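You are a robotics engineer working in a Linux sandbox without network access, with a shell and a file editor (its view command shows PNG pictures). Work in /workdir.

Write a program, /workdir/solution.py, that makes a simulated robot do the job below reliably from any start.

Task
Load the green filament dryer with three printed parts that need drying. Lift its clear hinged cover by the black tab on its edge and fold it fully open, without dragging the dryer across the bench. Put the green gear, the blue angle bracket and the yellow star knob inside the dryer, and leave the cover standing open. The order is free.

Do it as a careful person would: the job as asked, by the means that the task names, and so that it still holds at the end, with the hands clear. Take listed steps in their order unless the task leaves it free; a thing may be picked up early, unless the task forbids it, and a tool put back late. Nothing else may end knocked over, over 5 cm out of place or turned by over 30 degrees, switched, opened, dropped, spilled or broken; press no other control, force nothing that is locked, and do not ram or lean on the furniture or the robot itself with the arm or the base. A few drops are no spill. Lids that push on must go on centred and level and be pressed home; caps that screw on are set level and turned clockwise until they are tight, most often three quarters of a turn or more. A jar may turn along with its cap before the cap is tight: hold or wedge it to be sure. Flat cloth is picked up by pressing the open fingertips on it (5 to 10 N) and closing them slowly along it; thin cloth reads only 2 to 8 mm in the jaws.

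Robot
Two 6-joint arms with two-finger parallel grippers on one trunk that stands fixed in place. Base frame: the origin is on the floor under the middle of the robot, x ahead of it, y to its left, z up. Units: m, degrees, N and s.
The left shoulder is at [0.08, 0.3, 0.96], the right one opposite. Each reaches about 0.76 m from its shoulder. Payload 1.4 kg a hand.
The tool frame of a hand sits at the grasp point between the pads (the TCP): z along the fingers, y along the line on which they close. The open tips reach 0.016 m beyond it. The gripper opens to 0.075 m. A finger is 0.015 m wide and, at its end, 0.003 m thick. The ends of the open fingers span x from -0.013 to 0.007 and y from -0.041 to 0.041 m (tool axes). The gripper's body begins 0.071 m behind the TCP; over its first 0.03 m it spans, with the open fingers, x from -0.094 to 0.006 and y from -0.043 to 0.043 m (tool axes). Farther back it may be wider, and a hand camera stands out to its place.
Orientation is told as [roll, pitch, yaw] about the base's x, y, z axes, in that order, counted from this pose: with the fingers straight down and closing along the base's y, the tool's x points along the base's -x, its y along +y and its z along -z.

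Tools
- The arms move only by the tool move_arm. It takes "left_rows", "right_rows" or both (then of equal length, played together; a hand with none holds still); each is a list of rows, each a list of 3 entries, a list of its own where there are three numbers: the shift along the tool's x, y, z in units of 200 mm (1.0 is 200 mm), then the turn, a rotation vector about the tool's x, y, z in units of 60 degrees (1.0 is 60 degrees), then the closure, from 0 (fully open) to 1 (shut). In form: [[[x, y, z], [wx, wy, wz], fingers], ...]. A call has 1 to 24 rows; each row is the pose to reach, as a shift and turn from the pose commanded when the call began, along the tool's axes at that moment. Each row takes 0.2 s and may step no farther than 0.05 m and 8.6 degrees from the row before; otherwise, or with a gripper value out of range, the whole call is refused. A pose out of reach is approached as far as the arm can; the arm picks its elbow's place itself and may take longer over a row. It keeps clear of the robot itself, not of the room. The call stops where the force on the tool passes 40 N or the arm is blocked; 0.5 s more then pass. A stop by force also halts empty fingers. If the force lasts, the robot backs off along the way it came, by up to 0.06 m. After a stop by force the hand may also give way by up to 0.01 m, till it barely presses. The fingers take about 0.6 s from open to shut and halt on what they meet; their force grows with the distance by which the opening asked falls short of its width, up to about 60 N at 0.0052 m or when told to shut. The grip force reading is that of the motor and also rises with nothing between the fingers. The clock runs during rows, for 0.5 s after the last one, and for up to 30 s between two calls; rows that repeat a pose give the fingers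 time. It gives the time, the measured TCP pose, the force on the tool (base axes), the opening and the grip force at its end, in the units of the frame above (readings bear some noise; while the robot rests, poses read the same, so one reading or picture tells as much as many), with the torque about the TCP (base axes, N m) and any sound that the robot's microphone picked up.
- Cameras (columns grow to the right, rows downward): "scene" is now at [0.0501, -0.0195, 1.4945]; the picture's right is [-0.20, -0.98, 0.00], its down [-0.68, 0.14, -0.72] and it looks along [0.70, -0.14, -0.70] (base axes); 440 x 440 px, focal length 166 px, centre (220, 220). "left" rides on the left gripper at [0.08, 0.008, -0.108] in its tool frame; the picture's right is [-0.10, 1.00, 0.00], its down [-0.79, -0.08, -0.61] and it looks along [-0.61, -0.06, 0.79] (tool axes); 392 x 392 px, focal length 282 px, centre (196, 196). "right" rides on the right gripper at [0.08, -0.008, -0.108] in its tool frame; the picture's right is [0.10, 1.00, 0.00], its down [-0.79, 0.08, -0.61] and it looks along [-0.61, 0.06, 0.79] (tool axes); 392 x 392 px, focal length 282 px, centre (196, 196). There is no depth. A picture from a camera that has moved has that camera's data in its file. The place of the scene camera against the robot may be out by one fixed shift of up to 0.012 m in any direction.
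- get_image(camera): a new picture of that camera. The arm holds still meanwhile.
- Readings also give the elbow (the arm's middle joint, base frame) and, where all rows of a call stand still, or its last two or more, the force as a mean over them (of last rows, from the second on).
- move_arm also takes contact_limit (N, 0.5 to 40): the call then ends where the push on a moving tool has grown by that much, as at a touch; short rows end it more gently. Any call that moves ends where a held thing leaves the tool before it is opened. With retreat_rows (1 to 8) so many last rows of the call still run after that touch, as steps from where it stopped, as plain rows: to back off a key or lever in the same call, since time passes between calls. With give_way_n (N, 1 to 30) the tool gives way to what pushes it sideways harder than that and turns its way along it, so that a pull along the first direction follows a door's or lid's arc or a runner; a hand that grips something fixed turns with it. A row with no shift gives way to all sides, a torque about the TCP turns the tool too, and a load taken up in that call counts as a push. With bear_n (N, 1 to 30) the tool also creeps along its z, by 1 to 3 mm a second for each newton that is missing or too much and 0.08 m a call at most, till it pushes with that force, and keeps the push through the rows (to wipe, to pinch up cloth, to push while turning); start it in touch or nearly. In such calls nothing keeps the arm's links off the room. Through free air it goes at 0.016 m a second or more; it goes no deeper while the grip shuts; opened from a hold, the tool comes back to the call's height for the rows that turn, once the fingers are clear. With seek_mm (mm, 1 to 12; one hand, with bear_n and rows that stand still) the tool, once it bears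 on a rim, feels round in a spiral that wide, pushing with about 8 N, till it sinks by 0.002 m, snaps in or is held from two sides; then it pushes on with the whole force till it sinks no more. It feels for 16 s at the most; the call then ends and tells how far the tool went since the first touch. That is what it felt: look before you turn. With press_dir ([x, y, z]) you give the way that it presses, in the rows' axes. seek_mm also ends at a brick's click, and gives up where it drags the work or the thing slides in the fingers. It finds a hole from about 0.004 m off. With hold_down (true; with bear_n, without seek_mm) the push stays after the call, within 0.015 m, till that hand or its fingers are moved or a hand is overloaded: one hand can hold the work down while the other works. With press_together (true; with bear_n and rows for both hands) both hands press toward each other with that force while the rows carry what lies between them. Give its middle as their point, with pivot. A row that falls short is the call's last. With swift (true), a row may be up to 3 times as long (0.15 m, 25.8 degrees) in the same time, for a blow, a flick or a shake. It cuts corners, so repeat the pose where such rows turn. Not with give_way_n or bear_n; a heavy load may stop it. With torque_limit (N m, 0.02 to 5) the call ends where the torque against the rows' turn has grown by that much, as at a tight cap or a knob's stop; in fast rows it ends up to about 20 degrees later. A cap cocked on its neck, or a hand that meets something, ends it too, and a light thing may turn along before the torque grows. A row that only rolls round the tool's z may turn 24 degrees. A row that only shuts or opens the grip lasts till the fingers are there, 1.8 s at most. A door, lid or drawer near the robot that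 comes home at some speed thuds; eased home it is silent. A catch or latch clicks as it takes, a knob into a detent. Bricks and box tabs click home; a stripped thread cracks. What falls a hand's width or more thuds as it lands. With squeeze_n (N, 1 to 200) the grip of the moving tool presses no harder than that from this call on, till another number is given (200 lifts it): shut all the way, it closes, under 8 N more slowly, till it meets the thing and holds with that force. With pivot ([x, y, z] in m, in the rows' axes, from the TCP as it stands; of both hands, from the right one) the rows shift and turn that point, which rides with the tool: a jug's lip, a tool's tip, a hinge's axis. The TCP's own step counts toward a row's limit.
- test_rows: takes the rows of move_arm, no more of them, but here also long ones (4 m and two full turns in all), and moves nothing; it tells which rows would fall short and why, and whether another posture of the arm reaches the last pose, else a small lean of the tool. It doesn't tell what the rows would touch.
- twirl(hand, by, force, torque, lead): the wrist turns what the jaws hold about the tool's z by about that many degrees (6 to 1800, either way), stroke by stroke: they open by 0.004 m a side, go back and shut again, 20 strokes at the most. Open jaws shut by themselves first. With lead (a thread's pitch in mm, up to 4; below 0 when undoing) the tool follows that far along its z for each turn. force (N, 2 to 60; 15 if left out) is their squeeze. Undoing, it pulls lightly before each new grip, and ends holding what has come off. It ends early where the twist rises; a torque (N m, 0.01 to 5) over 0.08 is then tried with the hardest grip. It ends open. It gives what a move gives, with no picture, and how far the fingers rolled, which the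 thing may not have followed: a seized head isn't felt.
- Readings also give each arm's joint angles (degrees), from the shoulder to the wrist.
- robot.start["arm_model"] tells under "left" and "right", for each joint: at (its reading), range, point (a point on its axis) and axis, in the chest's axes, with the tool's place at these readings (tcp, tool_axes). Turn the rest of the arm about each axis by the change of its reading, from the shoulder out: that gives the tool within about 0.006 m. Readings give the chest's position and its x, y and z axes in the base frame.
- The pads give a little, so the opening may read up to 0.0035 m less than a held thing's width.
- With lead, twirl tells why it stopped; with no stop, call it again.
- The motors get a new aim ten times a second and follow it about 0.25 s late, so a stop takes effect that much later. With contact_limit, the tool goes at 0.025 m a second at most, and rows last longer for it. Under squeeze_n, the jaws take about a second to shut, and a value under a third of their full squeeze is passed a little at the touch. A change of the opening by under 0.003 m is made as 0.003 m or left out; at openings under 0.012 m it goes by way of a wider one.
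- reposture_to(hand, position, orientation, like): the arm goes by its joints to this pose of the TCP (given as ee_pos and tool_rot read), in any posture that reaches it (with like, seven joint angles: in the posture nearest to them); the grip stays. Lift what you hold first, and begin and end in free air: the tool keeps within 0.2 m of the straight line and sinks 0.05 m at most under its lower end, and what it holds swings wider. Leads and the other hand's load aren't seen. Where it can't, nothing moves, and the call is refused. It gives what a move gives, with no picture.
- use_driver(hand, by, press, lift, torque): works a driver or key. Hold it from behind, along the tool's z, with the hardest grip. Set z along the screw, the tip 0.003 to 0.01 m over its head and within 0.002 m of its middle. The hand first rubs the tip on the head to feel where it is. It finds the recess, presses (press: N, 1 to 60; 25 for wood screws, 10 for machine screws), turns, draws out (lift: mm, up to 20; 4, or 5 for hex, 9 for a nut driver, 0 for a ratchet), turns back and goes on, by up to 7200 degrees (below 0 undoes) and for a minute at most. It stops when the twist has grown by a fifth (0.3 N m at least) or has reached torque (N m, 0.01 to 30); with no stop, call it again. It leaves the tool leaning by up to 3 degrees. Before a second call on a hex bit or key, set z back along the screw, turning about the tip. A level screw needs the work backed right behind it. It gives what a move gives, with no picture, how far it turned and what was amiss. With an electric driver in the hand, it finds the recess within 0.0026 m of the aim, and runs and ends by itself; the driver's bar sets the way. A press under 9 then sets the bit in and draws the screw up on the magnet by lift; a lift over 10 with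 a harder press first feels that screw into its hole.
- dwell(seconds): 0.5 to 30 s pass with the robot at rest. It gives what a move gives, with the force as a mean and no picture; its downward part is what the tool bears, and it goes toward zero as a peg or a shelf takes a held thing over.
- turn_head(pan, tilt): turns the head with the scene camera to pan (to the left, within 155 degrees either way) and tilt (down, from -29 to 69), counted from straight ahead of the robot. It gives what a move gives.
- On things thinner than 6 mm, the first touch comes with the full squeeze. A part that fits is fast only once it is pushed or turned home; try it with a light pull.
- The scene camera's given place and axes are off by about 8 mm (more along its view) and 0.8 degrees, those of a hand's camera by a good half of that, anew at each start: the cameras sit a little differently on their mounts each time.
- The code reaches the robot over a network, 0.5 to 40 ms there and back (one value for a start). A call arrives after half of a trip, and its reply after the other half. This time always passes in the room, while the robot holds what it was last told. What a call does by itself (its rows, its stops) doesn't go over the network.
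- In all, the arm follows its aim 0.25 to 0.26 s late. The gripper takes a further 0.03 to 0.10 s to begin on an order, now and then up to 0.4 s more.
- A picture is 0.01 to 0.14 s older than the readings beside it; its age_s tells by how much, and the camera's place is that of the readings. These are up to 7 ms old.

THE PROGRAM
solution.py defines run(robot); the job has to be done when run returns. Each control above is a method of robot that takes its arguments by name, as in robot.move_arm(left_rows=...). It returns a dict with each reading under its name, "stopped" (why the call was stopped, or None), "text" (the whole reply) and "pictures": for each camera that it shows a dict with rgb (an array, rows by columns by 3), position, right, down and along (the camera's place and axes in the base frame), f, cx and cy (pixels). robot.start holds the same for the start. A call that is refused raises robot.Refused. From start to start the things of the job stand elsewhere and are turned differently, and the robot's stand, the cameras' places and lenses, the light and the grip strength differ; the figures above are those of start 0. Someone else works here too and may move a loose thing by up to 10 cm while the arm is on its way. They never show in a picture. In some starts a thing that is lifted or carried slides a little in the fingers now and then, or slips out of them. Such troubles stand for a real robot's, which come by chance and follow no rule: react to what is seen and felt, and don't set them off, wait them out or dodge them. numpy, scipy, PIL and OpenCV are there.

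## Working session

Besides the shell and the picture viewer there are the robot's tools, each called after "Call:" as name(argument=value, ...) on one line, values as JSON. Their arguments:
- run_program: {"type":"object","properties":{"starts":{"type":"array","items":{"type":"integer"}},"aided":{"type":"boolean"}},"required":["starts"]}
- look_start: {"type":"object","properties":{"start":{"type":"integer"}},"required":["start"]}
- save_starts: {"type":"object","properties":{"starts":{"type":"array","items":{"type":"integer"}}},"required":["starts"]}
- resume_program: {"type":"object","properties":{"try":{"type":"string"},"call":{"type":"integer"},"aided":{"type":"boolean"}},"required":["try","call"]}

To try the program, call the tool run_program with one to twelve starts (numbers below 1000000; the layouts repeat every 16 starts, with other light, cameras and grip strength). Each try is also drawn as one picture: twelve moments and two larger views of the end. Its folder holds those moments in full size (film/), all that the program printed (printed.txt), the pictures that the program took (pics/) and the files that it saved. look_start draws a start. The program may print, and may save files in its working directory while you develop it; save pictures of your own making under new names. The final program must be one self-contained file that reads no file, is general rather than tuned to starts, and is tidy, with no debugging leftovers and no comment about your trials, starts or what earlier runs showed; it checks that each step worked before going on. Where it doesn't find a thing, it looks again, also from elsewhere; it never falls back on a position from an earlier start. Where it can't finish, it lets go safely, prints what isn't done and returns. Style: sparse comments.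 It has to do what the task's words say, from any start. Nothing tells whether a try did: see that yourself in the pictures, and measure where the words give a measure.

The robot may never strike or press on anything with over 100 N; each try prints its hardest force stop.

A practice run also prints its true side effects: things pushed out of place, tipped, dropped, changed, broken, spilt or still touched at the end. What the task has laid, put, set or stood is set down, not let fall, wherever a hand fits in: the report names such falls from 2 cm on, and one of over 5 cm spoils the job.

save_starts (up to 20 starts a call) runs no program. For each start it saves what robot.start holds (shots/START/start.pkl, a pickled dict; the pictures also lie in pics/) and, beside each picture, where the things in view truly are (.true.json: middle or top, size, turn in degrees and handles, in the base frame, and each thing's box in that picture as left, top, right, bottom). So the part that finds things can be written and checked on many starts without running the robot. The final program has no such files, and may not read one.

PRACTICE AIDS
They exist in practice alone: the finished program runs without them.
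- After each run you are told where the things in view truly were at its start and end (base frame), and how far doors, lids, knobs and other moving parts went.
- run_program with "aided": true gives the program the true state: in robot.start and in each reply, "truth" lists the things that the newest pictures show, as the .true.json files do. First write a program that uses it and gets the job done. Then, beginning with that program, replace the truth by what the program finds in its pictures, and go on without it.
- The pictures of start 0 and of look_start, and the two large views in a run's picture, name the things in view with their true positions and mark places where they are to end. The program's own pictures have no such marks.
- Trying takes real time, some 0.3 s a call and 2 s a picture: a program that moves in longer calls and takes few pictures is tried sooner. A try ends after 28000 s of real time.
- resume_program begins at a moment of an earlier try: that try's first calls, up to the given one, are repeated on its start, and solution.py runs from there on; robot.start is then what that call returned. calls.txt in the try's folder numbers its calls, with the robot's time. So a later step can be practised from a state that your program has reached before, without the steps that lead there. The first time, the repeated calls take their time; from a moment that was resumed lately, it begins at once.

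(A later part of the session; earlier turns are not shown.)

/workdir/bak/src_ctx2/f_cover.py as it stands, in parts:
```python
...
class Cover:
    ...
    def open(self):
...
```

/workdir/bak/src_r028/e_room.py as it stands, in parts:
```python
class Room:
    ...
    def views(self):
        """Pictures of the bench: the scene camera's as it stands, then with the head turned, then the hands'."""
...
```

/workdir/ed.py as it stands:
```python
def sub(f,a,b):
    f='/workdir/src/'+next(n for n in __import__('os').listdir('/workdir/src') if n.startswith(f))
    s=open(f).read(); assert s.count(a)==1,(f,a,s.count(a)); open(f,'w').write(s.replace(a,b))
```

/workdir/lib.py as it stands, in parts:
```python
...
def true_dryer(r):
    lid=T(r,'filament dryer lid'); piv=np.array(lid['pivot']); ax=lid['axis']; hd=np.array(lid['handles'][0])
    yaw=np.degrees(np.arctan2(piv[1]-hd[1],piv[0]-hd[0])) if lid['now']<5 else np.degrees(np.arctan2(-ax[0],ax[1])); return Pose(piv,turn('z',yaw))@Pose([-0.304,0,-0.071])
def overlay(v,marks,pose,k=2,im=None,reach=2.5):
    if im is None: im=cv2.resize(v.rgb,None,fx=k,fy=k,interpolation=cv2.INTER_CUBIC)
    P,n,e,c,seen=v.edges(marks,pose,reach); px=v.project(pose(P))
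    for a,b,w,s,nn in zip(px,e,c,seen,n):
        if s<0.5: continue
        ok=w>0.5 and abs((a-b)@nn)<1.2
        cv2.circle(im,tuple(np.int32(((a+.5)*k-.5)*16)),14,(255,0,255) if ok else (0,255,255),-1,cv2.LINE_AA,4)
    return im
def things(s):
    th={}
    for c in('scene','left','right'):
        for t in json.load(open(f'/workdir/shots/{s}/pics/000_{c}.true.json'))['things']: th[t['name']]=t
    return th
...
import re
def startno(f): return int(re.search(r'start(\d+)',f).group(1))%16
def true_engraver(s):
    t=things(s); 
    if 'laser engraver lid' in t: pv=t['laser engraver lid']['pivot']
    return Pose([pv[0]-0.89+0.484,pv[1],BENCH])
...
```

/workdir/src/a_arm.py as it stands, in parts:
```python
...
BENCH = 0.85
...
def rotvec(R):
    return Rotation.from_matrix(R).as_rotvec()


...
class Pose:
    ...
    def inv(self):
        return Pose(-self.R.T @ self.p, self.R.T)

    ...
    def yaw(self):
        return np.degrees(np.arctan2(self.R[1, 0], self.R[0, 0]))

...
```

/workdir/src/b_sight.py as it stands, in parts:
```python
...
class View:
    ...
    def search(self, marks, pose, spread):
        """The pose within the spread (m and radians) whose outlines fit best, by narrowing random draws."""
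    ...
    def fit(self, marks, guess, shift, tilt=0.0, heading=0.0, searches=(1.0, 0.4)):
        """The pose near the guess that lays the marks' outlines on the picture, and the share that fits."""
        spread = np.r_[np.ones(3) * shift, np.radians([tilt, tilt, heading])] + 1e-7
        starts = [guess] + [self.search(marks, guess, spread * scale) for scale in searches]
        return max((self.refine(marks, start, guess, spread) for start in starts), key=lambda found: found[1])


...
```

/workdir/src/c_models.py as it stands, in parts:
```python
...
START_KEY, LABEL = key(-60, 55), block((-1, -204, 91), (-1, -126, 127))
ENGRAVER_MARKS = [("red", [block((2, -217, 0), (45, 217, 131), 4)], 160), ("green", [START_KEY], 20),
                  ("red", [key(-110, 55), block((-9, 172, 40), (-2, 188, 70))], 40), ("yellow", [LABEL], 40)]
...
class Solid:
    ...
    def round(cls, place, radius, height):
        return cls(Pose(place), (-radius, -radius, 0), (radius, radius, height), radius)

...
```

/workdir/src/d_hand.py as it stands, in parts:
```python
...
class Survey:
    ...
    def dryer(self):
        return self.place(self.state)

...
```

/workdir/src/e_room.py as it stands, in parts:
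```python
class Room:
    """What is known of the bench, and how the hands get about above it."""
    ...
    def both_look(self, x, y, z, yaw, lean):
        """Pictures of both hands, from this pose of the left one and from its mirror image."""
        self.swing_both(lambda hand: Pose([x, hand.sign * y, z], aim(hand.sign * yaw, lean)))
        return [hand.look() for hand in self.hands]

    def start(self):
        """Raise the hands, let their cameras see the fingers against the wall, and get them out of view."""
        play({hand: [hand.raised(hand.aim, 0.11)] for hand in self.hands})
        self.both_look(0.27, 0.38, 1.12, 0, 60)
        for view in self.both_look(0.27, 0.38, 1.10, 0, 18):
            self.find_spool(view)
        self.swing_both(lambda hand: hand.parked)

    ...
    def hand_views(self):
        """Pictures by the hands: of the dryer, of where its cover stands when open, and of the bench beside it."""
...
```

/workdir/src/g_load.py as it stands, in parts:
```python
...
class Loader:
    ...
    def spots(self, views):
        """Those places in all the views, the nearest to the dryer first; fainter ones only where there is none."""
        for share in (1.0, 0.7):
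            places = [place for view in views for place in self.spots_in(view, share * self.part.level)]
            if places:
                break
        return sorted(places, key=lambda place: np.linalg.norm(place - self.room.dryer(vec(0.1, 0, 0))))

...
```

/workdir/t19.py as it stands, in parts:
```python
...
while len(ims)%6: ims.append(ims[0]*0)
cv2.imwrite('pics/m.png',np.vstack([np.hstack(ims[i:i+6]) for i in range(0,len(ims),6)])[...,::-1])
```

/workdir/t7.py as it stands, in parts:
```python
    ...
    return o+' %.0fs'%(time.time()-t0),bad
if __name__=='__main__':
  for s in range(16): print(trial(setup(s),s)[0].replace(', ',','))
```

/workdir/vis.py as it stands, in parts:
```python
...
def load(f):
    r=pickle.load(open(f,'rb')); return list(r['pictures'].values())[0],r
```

Call:
run_program(starts=[288,289,242,211,212,214,279,200,233,220,221,270], aided=true)

```text
start 288: the program ran to its end; ended at 17 s after 16 calls; force stops 0; side effects: none; picture: runs/035_start288/film.png
truly, at the start (base frame, m): filament dryer lid middle [0.57, 0.0, 0.955], turned to -0.0 degrees (shut 0.0, open 98.0); plastic gear middle [0.36, -0.196, 0.858], turned 153.0 degrees; yellow knob middle [0.559, 0.177, 0.867], turned -5.0 degrees; filament dryer middle [0.553, 0.0, 0.885], turned -90.0 degrees; plywood blank middle [0.404, -0.31, 0.853], turned -91.0 degrees; plywood blank middle [0.404, -0.422, 0.853], turned -87.0 degrees; laser engraver switch middle [0.478, -0.23, 0.905], turned to -7.0 degrees (shut -7.0, open 7.0); filament spool middle [0.469, 0.405, 0.882], turned 157.0 degrees; filament dryer heat dial middle [0.391, -0.084, 0.878], turned to 0.0 degrees (shut 0.0, open 120.0); plywood blank middle [0.404, -0.534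, 0.853], turned -93.0 degrees; laser engraver lid middle [0.707, -0.41, 0.987], turned to 0.0 degrees (shut 0.0, open 88.0)
truly, at the end (base frame, m): filament dryer lid middle [0.57, 0.0, 0.955], turned to -0.0 degrees (shut 0.0, open 98.0); plastic gear middle [0.36, -0.196, 0.858], turned 153.0 degrees; filament dryer well top [0.575, 0.0, 0.88], turned -90.0 degrees; plastic bracket middle [0.495, 0.16, 0.868], turned 10.0 degrees; yellow knob middle [0.559, 0.177, 0.867], turned -5.0 degrees; filament dryer middle [0.553, 0.0, 0.885], turned -90.0 degrees; plywood blank middle [0.404, -0.534, 0.853], turned -93.0 degrees; plywood blank middle [0.404, -0.422, 0.853], turned -87.0 degrees; laser engraver stop key middle [0.481, -0.52, 0.905], slid to -0.0 (shut 0.0, open 0.002); laser engraver start key middle [0.481, -0.47, 0.905], slid to -0.0 (shut 0.0, open 0.002); filament spool middle [0.469, 0.405, 0.882], turned 157.0 degrees; plywood blank middle [0.404, -0.31, 0.853], turned -91.0 degrees; laser engraver switch middle [0.478, -0.23, 0.905], turned to -7.0 degrees (shut -7.0, open 7.0)
truly, parts that move: filament dryer lid turns from 0 (shut) to 98 (open) degrees: -0 at the start, -0 to -0 on the way, -0 at the end; laser engraver switch turns from -7 (shut) to 7 (open) degrees: -7 at the start, -7 to -7 on the way, -7 at the end; filament dryer heat dial turns from 0 (shut) to 120 (open) degrees: 0 at the start, 0 to 0 on the way, 0 at the end; laser engraver lid turns from 0 (shut) to 88 (open) degrees: 0 at the start, 0 to 0 on the way, 0 at the end; laser engraver start key slides from 0 (shut) to 2 (open) mm: -0 at the start, -0 to -0 on the way, -0 at the end; laser engraver stop key slides from 0 (shut) to 2 (open) mm: -0 at the start, -0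 to -0 on the way, -0 at the end; filament dryer switch turns from -7 (shut) to 7 (open) degrees: -7 at the start, -7 to -7 on the way, -7 at the end
calls 16 pics 9 clock 16.6

start 289: the program ran to its end; ended at 16 s after 16 calls; force stops 0; side effects: none; picture: runs/035_start289/film.png
truly, at the start (base frame, m): filament dryer lid middle [0.57, 0.05, 0.955], turned to -0.0 degrees (shut 0.0, open 98.0); filament dryer well top [0.575, 0.05, 0.88], turned -90.0 degrees; plastic bracket middle [0.497, 0.227, 0.868], turned 94.0 degrees; yellow knob middle [0.596, 0.216, 0.867], turned 33.0 degrees; filament dryer middle [0.553, 0.05, 0.885], turned -90.0 degrees; plywood blank middle [0.404, -0.26, 0.853], turned -91.0 degrees; plywood blank middle [0.404, -0.372, 0.853], turned -87.0 degrees; filament dryer switch middle [0.394, 0.14, 0.882], turned to -7.0 degrees (shut -7.0, open 7.0); filament spool middle [0.469, 0.455, 0.882], turned 157.0 degrees; plywood blank middle [0.404, -0.484, 0.853], turned -93.0 degrees; laser engraver start key middle [0.481, -0.42, 0.905], slid to -0.0 (shut 0.0, open 0.002); filament printer start key middle [0.576, 0.545, 0.88], slid to -0.0 (shut 0.0, open 0.002); laser engraver lid middle [0.707, -0.36, 0.987], turned to 0.0 degrees (shut 0.0, open 88.0); filament printer bed middle [0.679, 0.63, 0.928], slid to 0.0 (shut -0.085, open 0.015)
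truly, at the end (base frame, m): filament dryer lid middle [0.57, 0.05, 0.955], turned to -0.0 degrees (shut 0.0, open 98.0); plastic gear middle [0.455, -0.146, 0.858], turned -150.0 degrees; filament dryer well top [0.575, 0.05, 0.88], turned -90.0 degrees; plastic bracket middle [0.497, 0.227, 0.868], turned 94.0 degrees; yellow knob middle [0.596, 0.216, 0.867], turned 33.0 degrees; filament dryer middle [0.553, 0.05, 0.885], turned -90.0 degrees; plywood blank middle [0.404, -0.484, 0.853], turned -93.0 degrees; plywood blank middle [0.404, -0.372, 0.853], turned -87.0 degrees; filament spool middle [0.469, 0.455, 0.882], turned 157.0 degrees; laser engraver stop key middle [0.481, -0.47, 0.905], slid to -0.0 (shut 0.0, open 0.002); filament printer start key middle [0.576, 0.545, 0.88], slid to -0.0 (shut 0.0, open 0.002); filament dryer switch middle [0.394, 0.14, 0.882], turned to -7.0 degrees (shut -7.0, open 7.0)
truly, parts that move: filament dryer lid turns from 0 (shut) to 98 (open) degrees: -0 at the start, -0 to -0 on the way, -0 at the end; filament dryer switch turns from -7 (shut) to 7 (open) degrees: -7 at the start, -7 to -7 on the way, -7 at the end; laser engraver start key slides from 0 (shut) to 2 (open) mm: -0 at the start, -0 to -0 on the way, -0 at the end; filament printer start key slides from 0 (shut) to 2 (open) mm: -0 at the start, -0 to -0 on the way, -0 at the end; laser engraver lid turns from 0 (shut) to 88 (open) degrees: 0 at the start, 0 to 0 on the way, 0 at the end; filament printer bed slides from -85 (shut) to 15 (open) mm: 0 at the start, 0 to 0 on the way, 0 at the end; laser engraver switch turns from -7 (shut) to 7 (open) degrees: -7 at the start, -7 to -7 on the way, -7 at the end; laser engraver stop key slides from 0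 (shut) to 2 (open) mm: -0 at the start, -0 to -0 on the way, -0 at the end
calls 16 pics 9 clock 16.4

start 242: the program ran to its end; ended at 17 s after 16 calls; force stops 0; side effects: none; picture: runs/035_start242/film.png
truly, at the start (base frame, m): filament dryer lid middle [0.568, -0.023, 0.955], turned to -0.0 degrees (shut 0.0, open 98.0); plastic gear middle [0.418, -0.224, 0.858], turned -13.0 degrees; filament dryer well top [0.573, -0.023, 0.88], turned -88.0 degrees; plastic bracket middle [0.461, 0.177, 0.868], turned -95.0 degrees; yellow knob middle [0.523, 0.217, 0.867], turned 154.0 degrees; filament dryer middle [0.551, -0.023, 0.885], turned -88.0 degrees; plywood blank middle [0.404, -0.31, 0.853], turned -91.0 degrees; plywood blank middle [0.404, -0.422, 0.853], turned -87.0 degrees; filament spool middle [0.469, 0.405, 0.882], turned 157.0 degrees; laser engraver start key middle [0.481, -0.47, 0.905], slid to -0.0 (shut 0.0, open 0.002); filament dryer switch middle [0.39, 0.062, 0.882], turned to -7.0 degrees (shut -7.0, open 7.0); plywood blank middle [0.404, -0.534, 0.853], turned -93.0 degrees; laser engraver stop key middle [0.481, -0.52, 0.905], slid to -0.0 (shut 0.0, open 0.002); laser engraver lid middle [0.707, -0.41, 0.987], turned to 0.0 degrees (shut 0.0, open 88.0)
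truly, at the end (base frame, m): filament dryer lid middle [0.568, -0.023, 0.955], turned to -0.0 degrees (shut 0.0, open 98.0); plastic gear middle [0.418, -0.224, 0.858], turned -13.0 degrees; filament dryer well top [0.573, -0.023, 0.88], turned -88.0 degrees; plastic bracket middle [0.461, 0.177, 0.868], turned -95.0 degrees; yellow knob middle [0.523, 0.217, 0.867], turned 154.0 degrees; filament dryer middle [0.551, -0.023, 0.885], turned -88.0 degrees; plywood blank middle [0.404, -0.534, 0.853], turned -93.0 degrees; plywood blank middle [0.404, -0.422, 0.853], turned -87.0 degrees; laser engraver stop key middle [0.481, -0.52, 0.905], slid to -0.0 (shut 0.0, open 0.002); laser engraver start key middle [0.481, -0.47, 0.905], slid to -0.0 (shut 0.0, open 0.002); filament spool middle [0.469, 0.405, 0.882], turned 157.0 degrees; plywood blank middle [0.404, -0.31, 0.853], turned -91.0 degrees; laser engraver switch middle [0.478, -0.23, 0.905], turned to -7.0 degrees (shut -7.0, open 7.0)
truly, parts that move: filament dryer lid turns from 0 (shut) to 98 (open) degrees: -0 at the start, -0 to -0 on the way, -0 at the end; laser engraver start key slides from 0 (shut) to 2 (open) mm: -0 at the start, -0 to -0 on the way, -0 at the end; filament dryer switch turns from -7 (shut) to 7 (open) degrees: -7 at the start, -7 to -7 on the way, -7 at the end; laser engraver stop key slides from 0 (shut) to 2 (open) mm: -0 at the start, -0 to -0 on the way, -0 at the end; laser engraver lid turns from 0 (shut) to 88 (open) degrees: 0 at the start, 0 to 0 on the way, 0 at the end; laser engraver switch turns from -7 (shut) to 7 (open) degrees: -7 at the start, -7 to -7 on the way, -7 at the end; filament dryer heat dial turns from 0 (shut) to 120 (open) degrees: 0 at the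 start, 0 to 0 on the way, 0 at the end
calls 16 pics 9 clock 16.5

start 211: the program ran to its end; ended at 17 s after 16 calls; force stops 0; side effects: none; picture: runs/035_start211/film.png
truly, at the start (base frame, m): filament dryer lid middle [0.57, -0.05, 0.955], turned to -0.0 degrees (shut 0.0, open 98.0); plastic gear middle [0.431, -0.27, 0.858], turned 26.0 degrees; filament dryer well top [0.575, -0.05, 0.88], turned -90.0 degrees; plastic bracket middle [0.443, 0.12, 0.868], turned -137.0 degrees; yellow knob middle [0.565, 0.122, 0.867], turned -138.0 degrees; filament dryer middle [0.553, -0.05, 0.885], turned -90.0 degrees; plywood blank middle [0.404, -0.36, 0.853], turned -91.0 degrees; filament spool middle [0.469, 0.355, 0.882], turned 157.0 degrees; laser engraver switch middle [0.478, -0.28, 0.905], turned to -7.0 degrees (shut -7.0, open 7.0); filament dryer heat dial middle [0.391, -0.134, 0.878], turned to 0.0 degrees (shut 0.0, open 120.0); plywood blank middle [0.404, -0.472, 0.853], turned -87.0 degrees; filament printer stop key middle [0.576, 0.402, 0.88], slid to -0.0 (shut 0.0, open 0.002); plywood blank middle [0.404, -0.584, 0.853], turned -93.0 degrees; laser engraver lid middle [0.707, -0.46, 0.987], turned to 0.0 degrees (shut 0.0, open 88.0)
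truly, at the end (base frame, m): filament dryer lid middle [0.57, -0.05, 0.955], turned to -0.0 degrees (shut 0.0, open 98.0); plastic gear middle [0.431, -0.27, 0.858], turned 26.0 degrees; filament dryer well top [0.575, -0.05, 0.88], turned -90.0 degrees; plastic bracket middle [0.443, 0.12, 0.868], turned -137.0 degrees; yellow knob middle [0.565, 0.122, 0.867], turned -138.0 degrees; filament dryer middle [0.553, -0.05, 0.885], turned -90.0 degrees; plywood blank middle [0.404, -0.472, 0.853], turned -87.0 degrees; plywood blank middle [0.404, -0.584, 0.853], turned -93.0 degrees; laser engraver start key middle [0.481, -0.52, 0.905], slid to -0.0 (shut 0.0, open 0.002); plywood blank middle [0.404, -0.36, 0.853], turned -91.0 degrees; laser engraver stop key middle [0.481, -0.57, 0.905], slid to -0.0 (shut 0.0, open 0.002); filament spool middle [0.469, 0.355, 0.882], turned 157.0 degrees; laser engraver switch middle [0.478, -0.28, 0.905], turned to -7.0 degrees (shut -7.0, open 7.0); filament printer stop key middle [0.576, 0.402, 0.88], slid to -0.0 (shut 0.0, open 0.002); filament printer switch middle [0.573, 0.665, 0.874], turned to -7.0 degrees (shut -7.0, open 7.0)
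truly, parts that move: filament dryer lid turns from 0 (shut) to 98 (open) degrees: -0 at the start, -0 to -0 on the way, -0 at the end; laser engraver switch turns from -7 (shut) to 7 (open) degrees: -7 at the start, -7 to -7 on the way, -7 at the end; filament dryer heat dial turns from 0 (shut) to 120 (open) degrees: 0 at the start, 0 to 0 on the way, 0 at the end; filament printer stop key slides from 0 (shut) to 2 (open) mm: -0 at the start, -0 to -0 on the way, -0 at the end; laser engraver lid turns from 0 (shut) to 88 (open) degrees: 0 at the start, 0 to 0 on the way, 0 at the end; filament printer start key slides from 0 (shut) to 2 (open) mm: -0 at the start, -0 to -0 on the way, -0 at the end; laser engraver start key slides from 0 (shut) to 2 (open) mm: -0 at the start, -0 to -0 on the way, -0 at the end; laser engraver stop key slides from 0 (shut) to 2 (open) mm: -0 at the start, -0 to -0 on the way, -0 at the end
calls 16 pics 9 clock 16.6

start 212: the program ran to its end; ended at 17 s after 16 calls; force stops 0; side effects: none; picture: runs/035_start212/film.png
truly, at the start (base frame, m): filament dryer lid middle [0.52, -0.05, 0.955], turned to -0.0 degrees (shut 0.0, open 98.0); plastic gear middle [0.38, -0.25, 0.858], turned -172.0 degrees; filament dryer well top [0.525, -0.05, 0.88], turned -90.0 degrees; plastic bracket middle [0.332, 0.12, 0.868], turned -2.0 degrees; yellow knob middle [0.542, 0.178, 0.867], turned -144.0 degrees; filament dryer middle [0.503, -0.05, 0.885], turned -90.0 degrees; plywood blank middle [0.354, -0.36, 0.853], turned -91.0 degrees; laser engraver switch middle [0.428, -0.28, 0.905], turned to -7.0 degrees (shut -7.0, open 7.0); filament spool middle [0.419, 0.355, 0.882], turned 157.0 degrees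; filament dryer heat dial middle [0.341, -0.134, 0.878], turned to 0.0 degrees (shut 0.0, open 120.0); plywood blank middle [0.354, -0.472, 0.853], turned -87.0 degrees; plywood blank middle [0.354, -0.584, 0.853], turned -93.0 degrees; filament printer bed middle [0.629, 0.53, 0.928], slid to 0.0 (shut -0.085, open 0.015); filament dryer plug middle [0.77, -0.05, 0.871], turned -90.0 degrees; laser engraver lid middle [0.657, -0.46, 0.987], turned to 0.0 degrees (shut 0.0, open 88.0); filament printer print head middle [0.678, 0.53, 1.071], slid to 0.0 (shut -0.09, open 0.09)
truly, at the end (base frame, m): filament dryer lid middle [0.52, -0.05, 0.955], turned to -0.0 degrees (shut 0.0, open 98.0); plastic gear middle [0.38, -0.25, 0.858], turned -172.0 degrees; filament dryer well top [0.525, -0.05, 0.88], turned -90.0 degrees; plastic bracket middle [0.332, 0.12, 0.868], turned -2.0 degrees; yellow knob middle [0.542, 0.178, 0.867], turned -144.0 degrees; filament dryer middle [0.503, -0.05, 0.885], turned -90.0 degrees; plywood blank middle [0.354, -0.472, 0.853], turned -87.0 degrees; plywood blank middle [0.354, -0.584, 0.853], turned -93.0 degrees; laser engraver start key middle [0.431, -0.52, 0.905], slid to -0.0 (shut 0.0, open 0.002); laser engraver stop key middle [0.431, -0.57, 0.905], slid to -0.0 (shut 0.0, open 0.002); plywood blank middle [0.354, -0.36, 0.853], turned -91.0 degrees; filament spool middle [0.419, 0.355, 0.882], turned 157.0 degrees; filament printer switch middle [0.523, 0.665, 0.874], turned to -7.0 degrees (shut -7.0, open 7.0); filament dryer heat dial middle [0.341, -0.134, 0.878], turned to 0.0 degrees (shut 0.0, open 120.0); filament printer bed middle [0.629, 0.53, 0.928], slid to 0.0 (shut -0.085, open 0.015)
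truly, parts that move: filament dryer lid turns from 0 (shut) to 98 (open) degrees: -0 at the start, -0 to -0 on the way, -0 at the end; laser engraver switch turns from -7 (shut) to 7 (open) degrees: -7 at the start, -7 to -7 on the way, -7 at the end; filament dryer heat dial turns from 0 (shut) to 120 (open) degrees: 0 at the start, 0 to 0 on the way, 0 at the end; filament printer bed slides from -85 (shut) to 15 (open) mm: 0 at the start, 0 to 0 on the way, 0 at the end; laser engraver lid turns from 0 (shut) to 88 (open) degrees: 0 at the start, 0 to 0 on the way, 0 at the end; filament printer print head slides from -90 (shut) to 90 (open) mm: 0 at the start, 0 to 0 on the way, 0 at the end; filament printer switch turns from -7 (shut) to 7 (open) degrees: -7 at the start, -7 to -7 on the way, -7 at the end; filament printer start key slides from 0 (shut) to 2 (open) mm: -0 at the start, -0 to -0 on the way, -0 at the end
calls 16 pics 9 clock 17.1

start 214: the program ran to its end; ended at 17 s after 16 calls; force stops 0; side effects: none; picture: runs/035_start214/film.png
truly, at the start (base frame, m): filament dryer lid middle [0.556, 0.001, 0.955], turned to -0.0 degrees (shut 0.0, open 98.0); plastic gear middle [0.434, -0.219, 0.858], turned 23.0 degrees; filament dryer well top [0.561, 0.001, 0.88], turned -88.0 degrees; plastic bracket middle [0.415, 0.219, 0.868], turned 157.0 degrees; yellow knob middle [0.586, 0.17, 0.867], turned -88.0 degrees; filament dryer middle [0.539, 0.001, 0.885], turned -88.0 degrees; plywood blank middle [0.454, -0.31, 0.853], turned -91.0 degrees; plywood blank middle [0.454, -0.422, 0.853], turned -87.0 degrees; filament dryer heat dial middle [0.379, -0.088, 0.878], turned to 0.0 degrees (shut 0.0, open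 120.0); filament spool middle [0.519, 0.405, 0.882], turned 157.0 degrees; plywood blank middle [0.454, -0.534, 0.853], turned -93.0 degrees; laser engraver stop key middle [0.531, -0.52, 0.905], slid to -0.0 (shut 0.0, open 0.002); laser engraver lid middle [0.757, -0.41, 0.987], turned to 0.0 degrees (shut 0.0, open 88.0)
truly, at the end (base frame, m): filament dryer lid middle [0.556, 0.001, 0.955], turned to -0.0 degrees (shut 0.0, open 98.0); plastic gear middle [0.434, -0.219, 0.858], turned 23.0 degrees; filament dryer well top [0.561, 0.001, 0.88], turned -88.0 degrees; plastic bracket middle [0.415, 0.219, 0.868], turned 157.0 degrees; yellow knob middle [0.586, 0.17, 0.867], turned -88.0 degrees; filament dryer middle [0.539, 0.001, 0.885], turned -88.0 degrees; plywood blank middle [0.454, -0.534, 0.853], turned -93.0 degrees; plywood blank middle [0.454, -0.422, 0.853], turned -87.0 degrees; laser engraver stop key middle [0.531, -0.52, 0.905], slid to -0.0 (shut 0.0, open 0.002); laser engraver start key middle [0.531, -0.47, 0.905], slid to -0.0 (shut 0.0, open 0.002); plywood blank middle [0.454, -0.31, 0.853], turned -91.0 degrees; filament spool middle [0.519, 0.405, 0.882], turned 157.0 degrees
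truly, parts that move: filament dryer lid turns from 0 (shut) to 98 (open) degrees: -0 at the start, -0 to -0 on the way, -0 at the end; filament dryer heat dial turns from 0 (shut) to 120 (open) degrees: 0 at the start, 0 to 0 on the way, 0 at the end; laser engraver stop key slides from 0 (shut) to 2 (open) mm: -0 at the start, -0 to -0 on the way, -0 at the end; laser engraver lid turns from 0 (shut) to 88 (open) degrees: 0 at the start, 0 to 0 on the way, 0 at the end; laser engraver start key slides from 0 (shut) to 2 (open) mm: -0 at the start, -0 to -0 on the way, -0 at the end; laser engraver switch turns from -7 (shut) to 7 (open) degrees: -7 at the start, -7 to -7 on the way, -7 at the end; filament dryer switch turns from -7 (shut) to 7 (open) degrees: -7 at the start, -7 to -7 on the way, -7 at the end
calls 16 pics 9 clock 16.7

start 279: the program ran to its end; ended at 17 s after 16 calls; force stops 0; side effects: none; picture: runs/035_start279/film.png
truly, at the start (base frame, m): filament dryer lid middle [0.581, -0.004, 0.955], turned to -0.0 degrees (shut 0.0, open 98.0); plastic gear middle [0.45, -0.223, 0.858], turned 92.0 degrees; filament dryer well top [0.586, -0.005, 0.88], turned -97.0 degrees; plastic bracket middle [0.433, 0.187, 0.868], turned -171.0 degrees; yellow knob middle [0.607, 0.217, 0.867], turned 154.0 degrees; filament dryer middle [0.564, -0.002, 0.885], turned -97.0 degrees; plywood blank middle [0.404, -0.31, 0.853], turned -91.0 degrees; plywood blank middle [0.404, -0.422, 0.853], turned -87.0 degrees; laser engraver switch middle [0.478, -0.23, 0.905], turned to -7.0 degrees (shut -7.0, open 7.0); filament spool middle [0.469, 0.405, 0.882], turned 157.0 degrees; filament dryer switch middle [0.417, 0.106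, 0.882], turned to -7.0 degrees (shut -7.0, open 7.0); filament dryer heat dial middle [0.393, -0.066, 0.878], turned to 0.0 degrees (shut 0.0, open 120.0); plywood blank middle [0.404, -0.534, 0.853], turned -93.0 degrees; filament printer stop key middle [0.576, 0.452, 0.88], slid to -0.0 (shut 0.0, open 0.002); laser engraver lid middle [0.707, -0.41, 0.987], turned to 0.0 degrees (shut 0.0, open 88.0)
truly, at the end (base frame, m): filament dryer lid middle [0.581, -0.004, 0.955], turned to -0.0 degrees (shut 0.0, open 98.0); plastic gear middle [0.45, -0.223, 0.858], turned 92.0 degrees; filament dryer well top [0.586, -0.005, 0.88], turned -97.0 degrees; plastic bracket middle [0.433, 0.187, 0.868], turned -171.0 degrees; yellow knob middle [0.607, 0.217, 0.867], turned 154.0 degrees; filament dryer middle [0.564, -0.002, 0.885], turned -97.0 degrees; plywood blank middle [0.404, -0.534, 0.853], turned -93.0 degrees; plywood blank middle [0.404, -0.422, 0.853], turned -87.0 degrees; laser engraver stop key middle [0.481, -0.52, 0.905], slid to -0.0 (shut 0.0, open 0.002); laser engraver start key middle [0.481, -0.47, 0.905], slid to -0.0 (shut 0.0, open 0.002); filament spool middle [0.469, 0.405, 0.882], turned 157.0 degrees; plywood blank middle [0.404, -0.31, 0.853], turned -91.0 degrees; filament printer stop key middle [0.576, 0.452, 0.88], slid to -0.0 (shut 0.0, open 0.002); laser engraver switch middle [0.478, -0.23, 0.905], turned to -7.0 degrees (shut -7.0, open 7.0)
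truly, parts that move: filament dryer lid turns from 0 (shut) to 98 (open) degrees: -0 at the start, -0 to -0 on the way, -0 at the end; laser engraver switch turns from -7 (shut) to 7 (open) degrees: -7 at the start, -7 to -7 on the way, -7 at the end; filament dryer switch turns from -7 (shut) to 7 (open) degrees: -7 at the start, -7 to -7 on the way, -7 at the end; filament dryer heat dial turns from 0 (shut) to 120 (open) degrees: 0 at the start, 0 to 0 on the way, 0 at the end; filament printer stop key slides from 0 (shut) to 2 (open) mm: -0 at the start, -0 to -0 on the way, -0 at the end; laser engraver lid turns from 0 (shut) to 88 (open) degrees: 0 at the start, 0 to 0 on the way, 0 at the end; laser engraver start key slides from 0 (shut) to 2 (open) mm: -0 at the start, -0 to -0 on the way, -0 at the end; laser engraver stop key slides from 0 (shut) to 2 (open) mm: -0 at the start, -0 to -0 on the way, -0 at the end
calls 16 pics 9 clock 16.7

start 200: the program ran to its end; ended at 16 s after 16 calls; force stops 0; side effects: none; picture: runs/035_start200/film.png
truly, at the start (base frame, m): filament dryer lid middle [0.57, 0.0, 0.955], turned to -0.0 degrees (shut 0.0, open 98.0); plastic gear middle [0.452, -0.207, 0.858], turned 10.0 degrees; filament dryer well top [0.575, 0.0, 0.88], turned -90.0 degrees; plastic bracket middle [0.371, 0.19, 0.868], turned 156.0 degrees; filament dryer middle [0.553, 0.0, 0.885], turned -90.0 degrees; plywood blank middle [0.404, -0.31, 0.853], turned -91.0 degrees; plywood blank middle [0.404, -0.422, 0.853], turned -87.0 degrees; filament spool middle [0.469, 0.405, 0.882], turned 157.0 degrees; filament dryer switch middle [0.394, 0.09, 0.882], turned to -7.0 degrees (shut -7.0, open 7.0); laser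 engraver start key middle [0.481, -0.47, 0.905], slid to -0.0 (shut 0.0, open 0.002); plywood blank middle [0.404, -0.534, 0.853], turned -93.0 degrees; laser engraver stop key middle [0.481, -0.52, 0.905], slid to -0.0 (shut 0.0, open 0.002); laser engraver lid middle [0.707, -0.41, 0.987], turned to 0.0 degrees (shut 0.0, open 88.0)
truly, at the end (base frame, m): filament dryer lid middle [0.57, 0.0, 0.955], turned to -0.0 degrees (shut 0.0, open 98.0); plastic gear middle [0.452, -0.207, 0.858], turned 10.0 degrees; filament dryer well top [0.575, 0.0, 0.88], turned -90.0 degrees; plastic bracket middle [0.371, 0.19, 0.868], turned 156.0 degrees; yellow knob middle [0.604, 0.176, 0.867], turned -48.0 degrees; filament dryer middle [0.553, 0.0, 0.885], turned -90.0 degrees; plywood blank middle [0.404, -0.534, 0.853], turned -93.0 degrees; plywood blank middle [0.404, -0.422, 0.853], turned -87.0 degrees; filament spool middle [0.469, 0.405, 0.882], turned 157.0 degrees; laser engraver stop key middle [0.481, -0.52, 0.905], slid to -0.0 (shut 0.0, open 0.002); laser engraver start key middle [0.481, -0.47, 0.905], slid to -0.0 (shut 0.0, open 0.002); plywood blank middle [0.404, -0.31, 0.853], turned -91.0 degrees; laser engraver switch middle [0.478, -0.23, 0.905], turned to -7.0 degrees (shut -7.0, open 7.0)
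truly, parts that move: filament dryer lid turns from 0 (shut) to 98 (open) degrees: -0 at the start, -0 to -0 on the way, -0 at the end; filament dryer switch turns from -7 (shut) to 7 (open) degrees: -7 at the start, -7 to -7 on the way, -7 at the end; laser engraver start key slides from 0 (shut) to 2 (open) mm: -0 at the start, -0 to -0 on the way, -0 at the end; laser engraver stop key slides from 0 (shut) to 2 (open) mm: -0 at the start, -0 to -0 on the way, -0 at the end; laser engraver lid turns from 0 (shut) to 88 (open) degrees: 0 at the start, 0 to 0 on the way, 0 at the end; laser engraver switch turns from -7 (shut) to 7 (open) degrees: -7 at the start, -7 to -7 on the way, -7 at the end; filament dryer heat dial turns from 0 (shut) to 120 (open) degrees: 0 at the start, 0 to 0 on the way, 0 at the end
calls 16 pics 9 clock 16.1

start 233: the program ran to its end; ended at 16 s after 16 calls; force stops 0; side effects: none; picture: runs/035_start233/film.png
truly, at the start (base frame, m): filament dryer lid middle [0.57, 0.05, 0.955], turned to -0.0 degrees (shut 0.0, open 98.0); plastic gear middle [0.366, -0.137, 0.858], turned -89.0 degrees; plastic bracket middle [0.432, 0.279, 0.868], turned -22.0 degrees; yellow knob middle [0.417, 0.217, 0.867], turned 128.0 degrees; filament dryer middle [0.553, 0.05, 0.885], turned -90.0 degrees; plywood blank middle [0.404, -0.26, 0.853], turned -91.0 degrees; plywood blank middle [0.404, -0.372, 0.853], turned -87.0 degrees; filament dryer switch middle [0.394, 0.14, 0.882], turned to -7.0 degrees (shut -7.0, open 7.0); filament spool middle [0.469, 0.455, 0.882], turned 157.0 degrees; plywood blank middle [0.404, -0.484, 0.853], turned -93.0 degrees; laser engraver start key middle [0.481, -0.42, 0.905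], slid to -0.0 (shut 0.0, open 0.002); laser engraver lid middle [0.707, -0.36, 0.987], turned to 0.0 degrees (shut 0.0, open 88.0)
truly, at the end (base frame, m): filament dryer lid middle [0.57, 0.05, 0.955], turned to -0.0 degrees (shut 0.0, open 98.0); filament dryer well top [0.575, 0.05, 0.88], turned -90.0 degrees; plastic bracket middle [0.432, 0.279, 0.868], turned -22.0 degrees; yellow knob middle [0.417, 0.217, 0.867], turned 128.0 degrees; filament dryer middle [0.553, 0.05, 0.885], turned -90.0 degrees; plywood blank middle [0.404, -0.484, 0.853], turned -93.0 degrees; filament spool middle [0.469, 0.455, 0.882], turned 157.0 degrees; plywood blank middle [0.404, -0.372, 0.853], turned -87.0 degrees; laser engraver stop key middle [0.481, -0.47, 0.905], slid to -0.0 (shut 0.0, open 0.002); filament dryer switch middle [0.394, 0.14, 0.882], turned to -7.0 degrees (shut -7.0, open 7.0)
truly, parts that move: filament dryer lid turns from 0 (shut) to 98 (open) degrees: -0 at the start, -0 to -0 on the way, -0 at the end; filament dryer switch turns from -7 (shut) to 7 (open) degrees: -7 at the start, -7 to -7 on the way, -7 at the end; laser engraver start key slides from 0 (shut) to 2 (open) mm: -0 at the start, -0 to -0 on the way, -0 at the end; laser engraver lid turns from 0 (shut) to 88 (open) degrees: 0 at the start, 0 to 0 on the way, 0 at the end; laser engraver switch turns from -7 (shut) to 7 (open) degrees: -7 at the start, -7 to -7 on the way, -7 at the end; laser engraver stop key slides from 0 (shut) to 2 (open) mm: -0 at the start, -0 to -0 on the way, -0 at the end; filament dryer heat dial turns from 0 (shut) to 120 (open) degrees: 0 at the start, 0 to 0 on the way, 0 at the end
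calls 16 pics 9 clock 15.9

start 220: the program ran to its end; ended at 17 s after 16 calls; force stops 0; side effects: none; picture: runs/035_start220/film.png
truly, at the start (base frame, m): filament dryer lid middle [0.542, 0.007, 0.955], turned to -0.0 degrees (shut 0.0, open 98.0); plastic gear middle [0.434, -0.194, 0.858], turned 88.0 degrees; filament dryer well top [0.547, 0.007, 0.88], turned -86.0 degrees; plastic bracket middle [0.407, 0.22, 0.868], turned 39.0 degrees; yellow knob middle [0.506, 0.177, 0.867], turned 88.0 degrees; filament dryer middle [0.525, 0.006, 0.885], turned -86.0 degrees; plywood blank middle [0.404, -0.31, 0.853], turned -91.0 degrees; plywood blank middle [0.404, -0.422, 0.853], turned -87.0 degrees; filament spool middle [0.469, 0.405, 0.882], turned 157.0 degrees; filament dryer heat dial middle [0.369, -0.089, 0.878], turned to 0.0 degrees (shut 0.0, open 120.0); plywood blank middle [0.404, -0.534, 0.853], turned -93.0 degrees; laser engraver lid middle [0.707, -0.41, 0.987], turned to 0.0 degrees (shut 0.0, open 88.0)
truly, at the end (base frame, m): filament dryer lid middle [0.542, 0.007, 0.955], turned to -0.0 degrees (shut 0.0, open 98.0); plastic gear middle [0.434, -0.194, 0.858], turned 88.0 degrees; filament dryer well top [0.547, 0.007, 0.88], turned -86.0 degrees; plastic bracket middle [0.407, 0.22, 0.868], turned 39.0 degrees; yellow knob middle [0.506, 0.177, 0.867], turned 88.0 degrees; filament dryer middle [0.525, 0.006, 0.885], turned -86.0 degrees; plywood blank middle [0.404, -0.534, 0.853], turned -93.0 degrees; plywood blank middle [0.404, -0.422, 0.853], turned -87.0 degrees; laser engraver stop key middle [0.481, -0.52, 0.905], slid to -0.0 (shut 0.0, open 0.002); laser engraver start key middle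 [0.481, -0.47, 0.905], slid to -0.0 (shut 0.0, open 0.002); plywood blank middle [0.404, -0.31, 0.853], turned -91.0 degrees; filament spool middle [0.469, 0.405, 0.882], turned 157.0 degrees
truly, parts that move: filament dryer lid turns from 0 (shut) to 98 (open) degrees: -0 at the start, -0 to -0 on the way, -0 at the end; filament dryer heat dial turns from 0 (shut) to 120 (open) degrees: 0 at the start, 0 to 0 on the way, 0 at the end; laser engraver lid turns from 0 (shut) to 88 (open) degrees: 0 at the start, 0 to 0 on the way, 0 at the end; laser engraver switch turns from -7 (shut) to 7 (open) degrees: -7 at the start, -7 to -7 on the way, -7 at the end; filament printer start key slides from 0 (shut) to 2 (open) mm: -0 at the start, -0 to -0 on the way, -0 at the end; laser engraver start key slides from 0 (shut) to 2 (open) mm: -0 at the start, -0 to -0 on the way, -0 at the end; laser engraver stop key slides from 0 (shut) to 2 (open) mm: -0 at the start, -0 to -0 on the way, -0 at the end; filament dryer switch turns from -7 (shut) to 7 (open) degrees: -7 at the start, -7 to -7 on the way, -7 at the end
calls 16 pics 9 clock 16.7

start 221: the program ran to its end; ended at 16 s after 16 calls; force stops 0; side effects: none; picture: runs/035_start221/film.png
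truly, at the start (base frame, m): filament dryer lid middle [0.536, 0.058, 0.955], turned to -0.0 degrees (shut 0.0, open 98.0); plastic gear middle [0.412, -0.152, 0.858], turned 167.0 degrees; filament dryer well top [0.541, 0.059, 0.88], turned -79.0 degrees; plastic bracket middle [0.453, 0.274, 0.868], turned 160.0 degrees; yellow knob middle [0.542, 0.249, 0.867], turned -50.0 degrees; filament dryer middle [0.519, 0.055, 0.885], turned -79.0 degrees; plywood blank middle [0.404, -0.26, 0.853], turned -91.0 degrees; plywood blank middle [0.404, -0.372, 0.853], turned -87.0 degrees; filament spool middle [0.469, 0.455, 0.882], turned 157.0 degrees; filament dryer switch middle [0.347, 0.114, 0.882], turned to -7.0 degrees (shut -7.0, open 7.0); plywood blank middle [0.404, -0.484, 0.853], turned -93.0 degrees; laser engraver start key middle [0.481, -0.42, 0.905], slid to -0.0 (shut 0.0, open 0.002); laser engraver stop key middle [0.481, -0.47, 0.905], slid to -0.0 (shut 0.0, open 0.002); filament dryer heat dial middle [0.375, -0.057, 0.878], turned to 0.0 degrees (shut 0.0, open 120.0); filament dryer cord middle [0.73, 0.077, 0.863]; laser engraver lid middle [0.707, -0.36, 0.987], turned to 0.0 degrees (shut 0.0, open 88.0)
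truly, at the end (base frame, m): filament dryer lid middle [0.536, 0.058, 0.955], turned to -0.0 degrees (shut 0.0, open 98.0); plastic gear middle [0.412, -0.152, 0.858], turned 167.0 degrees; filament dryer well top [0.541, 0.059, 0.88], turned -79.0 degrees; plastic bracket middle [0.453, 0.274, 0.868], turned 160.0 degrees; yellow knob middle [0.542, 0.249, 0.867], turned -50.0 degrees; filament dryer middle [0.519, 0.055, 0.885], turned -79.0 degrees; plywood blank middle [0.404, -0.484, 0.853], turned -93.0 degrees; plywood blank middle [0.404, -0.372, 0.853], turned -87.0 degrees; laser engraver stop key middle [0.481, -0.47, 0.905], slid to -0.0 (shut 0.0, open 0.002); filament spool middle [0.469, 0.455, 0.882], turned 157.0 degrees; laser engraver start key middle [0.481, -0.42, 0.905], slid to -0.0 (shut 0.0, open 0.002); plywood blank middle [0.404, -0.26, 0.853], turned -91.0 degrees
truly, parts that move: filament dryer lid turns from 0 (shut) to 98 (open) degrees: -0 at the start, -0 to -0 on the way, -0 at the end; filament dryer switch turns from -7 (shut) to 7 (open) degrees: -7 at the start, -7 to -7 on the way, -7 at the end; laser engraver start key slides from 0 (shut) to 2 (open) mm: -0 at the start, -0 to -0 on the way, -0 at the end; laser engraver stop key slides from 0 (shut) to 2 (open) mm: -0 at the start, -0 to -0 on the way, -0 at the end; filament dryer heat dial turns from 0 (shut) to 120 (open) degrees: 0 at the start, 0 to 0 on the way, 0 at the end; laser engraver lid turns from 0 (shut) to 88 (open) degrees: 0 at the start, 0 to 0 on the way, 0 at the end; laser engraver switch turns from -7 (shut) to 7 (open) degrees: -7 at the start, -7 to -7 on the way, -7 at the end
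calls 16 pics 9 clock 16.1

start 270: the program ran to its end; ended at 16 s after 16 calls; force stops 0; side effects: none; picture: runs/035_start270/film.png
truly, at the start (base frame, m): filament dryer lid middle [0.62, 0.15, 0.955], turned to -0.0 degrees (shut 0.0, open 98.0); plastic gear middle [0.413, -0.043, 0.858], turned -11.0 degrees; plastic bracket middle [0.462, 0.386, 0.868], turned 61.0 degrees; yellow knob middle [0.584, 0.317, 0.867], turned 55.0 degrees; filament dryer middle [0.603, 0.15, 0.885], turned -90.0 degrees; plywood blank middle [0.454, -0.272, 0.853], turned -87.0 degrees; plywood blank middle [0.454, -0.384, 0.853], turned -93.0 degrees; filament dryer switch middle [0.444, 0.24, 0.882], turned to -7.0 degrees (shut -7.0, open 7.0); plywood blank middle [0.454, -0.16, 0.853], turned -91.0 degrees; filament dryer heat dial middle [0.441, 0.066, 0.878], turned to 0.0 degrees (shut 0.0, open 120.0); filament spool middle [0.519, 0.555, 0.882], turned 157.0 degrees; laser engraver lid middle [0.757, -0.26, 0.987], turned to 0.0 degrees (shut 0.0, open 88.0)
truly, at the end (base frame, m): filament dryer lid middle [0.62, 0.15, 0.955], turned to -0.0 degrees (shut 0.0, open 98.0); filament dryer well top [0.625, 0.15, 0.88], turned -90.0 degrees; plastic bracket middle [0.462, 0.386, 0.868], turned 61.0 degrees; yellow knob middle [0.584, 0.317, 0.867], turned 55.0 degrees; filament dryer middle [0.603, 0.15, 0.885], turned -90.0 degrees; plywood blank middle [0.454, -0.384, 0.853], turned -93.0 degrees; filament spool middle [0.519, 0.555, 0.882], turned 157.0 degrees; laser engraver stop key middle [0.531, -0.37, 0.905], slid to -0.0 (shut 0.0, open 0.002); plywood blank middle [0.454, -0.272, 0.853], turned -87.0 degrees;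 filament dryer switch middle [0.444, 0.24, 0.882], turned to -7.0 degrees (shut -7.0, open 7.0)
truly, parts that move: filament dryer lid turns from 0 (shut) to 98 (open) degrees: -0 at the start, -0 to -0 on the way, -0 at the end; filament dryer switch turns from -7 (shut) to 7 (open) degrees: -7 at the start, -7 to -7 on the way, -7 at the end; filament dryer heat dial turns from 0 (shut) to 120 (open) degrees: 0 at the start, 0 to 0 on the way, 0 at the end; laser engraver lid turns from 0 (shut) to 88 (open) degrees: 0 at the start, 0 to 0 on the way, 0 at the end; laser engraver stop key slides from 0 (shut) to 2 (open) mm: -0 at the start, -0 to -0 on the way, -0 at the end; laser engraver start key slides from 0 (shut) to 2 (open) mm: -0 at the start, -0 to -0 on the way, -0 at the end; laser engraver switch turns from -7 (shut) to 7 (open) degrees: -7 at the start, -7 to -7 on the way, -7 at the end
calls 16 pics 9 clock 16.1
```

```bash
cd /workdir && python3 - <<'E'
from ed import sub
sub('e','self.both_look(0.27, 0.31, 1.06, -30, 28)','self.both_look(0.25, 0.25, 1.08, -27, 45)')
sub('e','self.both_look(0.30, 0.29, 1.12, -25, 52) + self.both_look(0.23, 0.32, 1.06, 4, 24)','self.both_look(0.21, 0.31, 1.06, 6, 38)')
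E
cat > t21.py <<'E'
import sys
from lib import *
import lib
np.set_printoptions(suppress=True,linewidth=200,precision=3)
lib.play=lambda *a,**k:True
class Replay:
    def __init__(s,d):
        s.n=int(re.search(r'start(\d+)',d).group(1)); s.start=pickle.load(open(f'shots/{s.n}/start.pkl','rb'))
        s.q={c:[pickle.load(open(f,'rb')) for f in sorted(glob.glob(f'{d}/p0*_{c}.pkl'))] for c in('left','right','scene')}
    def get_image(s,camera): return s.q[camera].pop(0)
def replay(d):
    r=Replay(d); room=Room(r); room.park=lambda h:None; room.start(); return room
if __name__=='__main__':
  rows=[]
  for d in sorted(glob.glob('runs/035_start*')):
    room=replay(d); n=room.robot.n; views=room.hand_views()
    td=true_dryer({'truth':list(things(n%16).values())}); te=true_engraver(n%16)
    E=room.dryer@td.inv()@te
    out=[]
    ims=[]
    for v in views[1::2]:
        g=[Pose(spot-mark.mean(0)) for layer,level,mark in(("green",0.45,START_KEY),("yellow",0.9,LABEL)) for spot in v.spots(layer,level,BENCH+mark[:,2].mean(),0.006,0.06)[:3]]
        p,s=v.fit(ENGRAVER_MARKS,E,0.012,1.5,2,[1])
        out.append((len(g),round(s,2),((p.p-E.p)*1000).round().tolist(),np.degrees(rotvec(p.R@E.R.T)).round(1).tolist()))
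        ims.append(overlay(v,ENGRAVER_MARKS,p,1))
    print(n,len(views),(room.dryer.p-td.p)[:2]*1000,round(room.dryer.yaw()-td.yaw(),1),out)
    rows.append(np.hstack(ims)[:290])
  cv2.imwrite('pics/m.png',np.vstack([np.hstack(rows[i:i+2]) for i in range(0,8,2)])[...,::-1])
E
time python3 t21.py
```

```text
200 4 [3.244 3.386] 0.5 [(1, np.float32(0.3), [4.0, 5.0, -8.0], [0.3, 0.2, -0.4]), (3, np.float32(0.59), [5.0, 4.0, -15.0], [-0.3, -0.0, -1.0])]
211 4 [-1.562  0.272] -0.0 [(2, np.float32(0.37), [3.0, 1.0, -2.0], [-0.0, -0.0, 0.1]), (3, np.float32(0.66), [0.0, -3.0, -7.0], [-0.3, -0.6, -0.4])]
212 4 [ 1.708 -1.241] -0.8 [(1, np.float32(0.27), [5.0, 3.0, -5.0], [0.0, 0.0, -0.4]), (2, np.float32(0.6), [5.0, -2.0, -7.0], [-0.3, 0.1, -0.3])]
214 4 [-1.761 -2.397] -1.2 [(2, np.float32(0.33), [9.0, 3.0, -3.0], [-0.2, 0.1, -0.3]), (4, np.float32(0.51), [6.0, -5.0, -4.0], [-0.4, -0.6, -0.9])]
220 4 [ 2.756 -5.342] -0.3 [(2, np.float32(0.42), [3.0, 2.0, -3.0], [0.1, -0.1, 0.1]), (3, np.float32(0.58), [-2.0, -3.0, -6.0], [-0.4, -0.2, -0.3])]
221 4 [ 6.414 -1.37 ] -0.3 [(2, np.float32(0.54), [7.0, 3.0, -4.0], [0.1, -0.2, 0.2]), (3, np.float32(0.6), [0.0, -0.0, -9.0], [-0.5, -0.6, -0.8])]
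233 4 [-0.28  -0.006] -0.3 [(2, np.float32(0.55), [12.0, 7.0, -9.0], [0.3, -0.2, 0.0]), (3, np.float32(0.58), [4.0, 0.0, -14.0], [0.1, -1.3, -0.7])]
242 4 [-0.308  0.377] 0.2 [(2, np.float32(0.36), [6.0, 2.0, -5.0], [0.1, -0.0, -0.0]), (3, np.float32(0.49), [1.0, -1.0, -8.0], [-0.3, 0.1, -1.5])]
270 4 [ 5.436 -6.927] -1.3 [(3, np.float32(0.68), [21.0, 16.0, -12.0], [0.4, -0.2, 0.6]), (3, np.float32(0.61), [18.0, 6.0, -16.0], [0.2, -0.6, 1.1])]
279 4 [-5.657  0.369] 1.7 [(2, np.float32(0.41), [8.0, 6.0, -3.0], [-0.2, -0.1, 0.2]), (3, np.float32(0.54), [-2.0, 5.0, -12.0], [-0.7, -0.6, -0.5])]
288 4 [1.047 2.227] -0.2 [(1, np.float32(0.4), [11.0, 6.0, -8.0], [0.1, 0.0, -0.4]), (3, np.float32(0.57), [9.0, -1.0, -13.0], [0.2, -0.9, -0.3])]
289 4 [1.496 0.227] -0.0 [(2, np.float32(0.46), [6.0, 2.0, -5.0], [0.1, -0.1, 0.1]), (3, np.float32(0.52), [1.0, -4.0, -10.0], [-0.2, -1.4, -0.3])]
real	0m51.183s
user	0m49.814s
sys	0m5.672s
```

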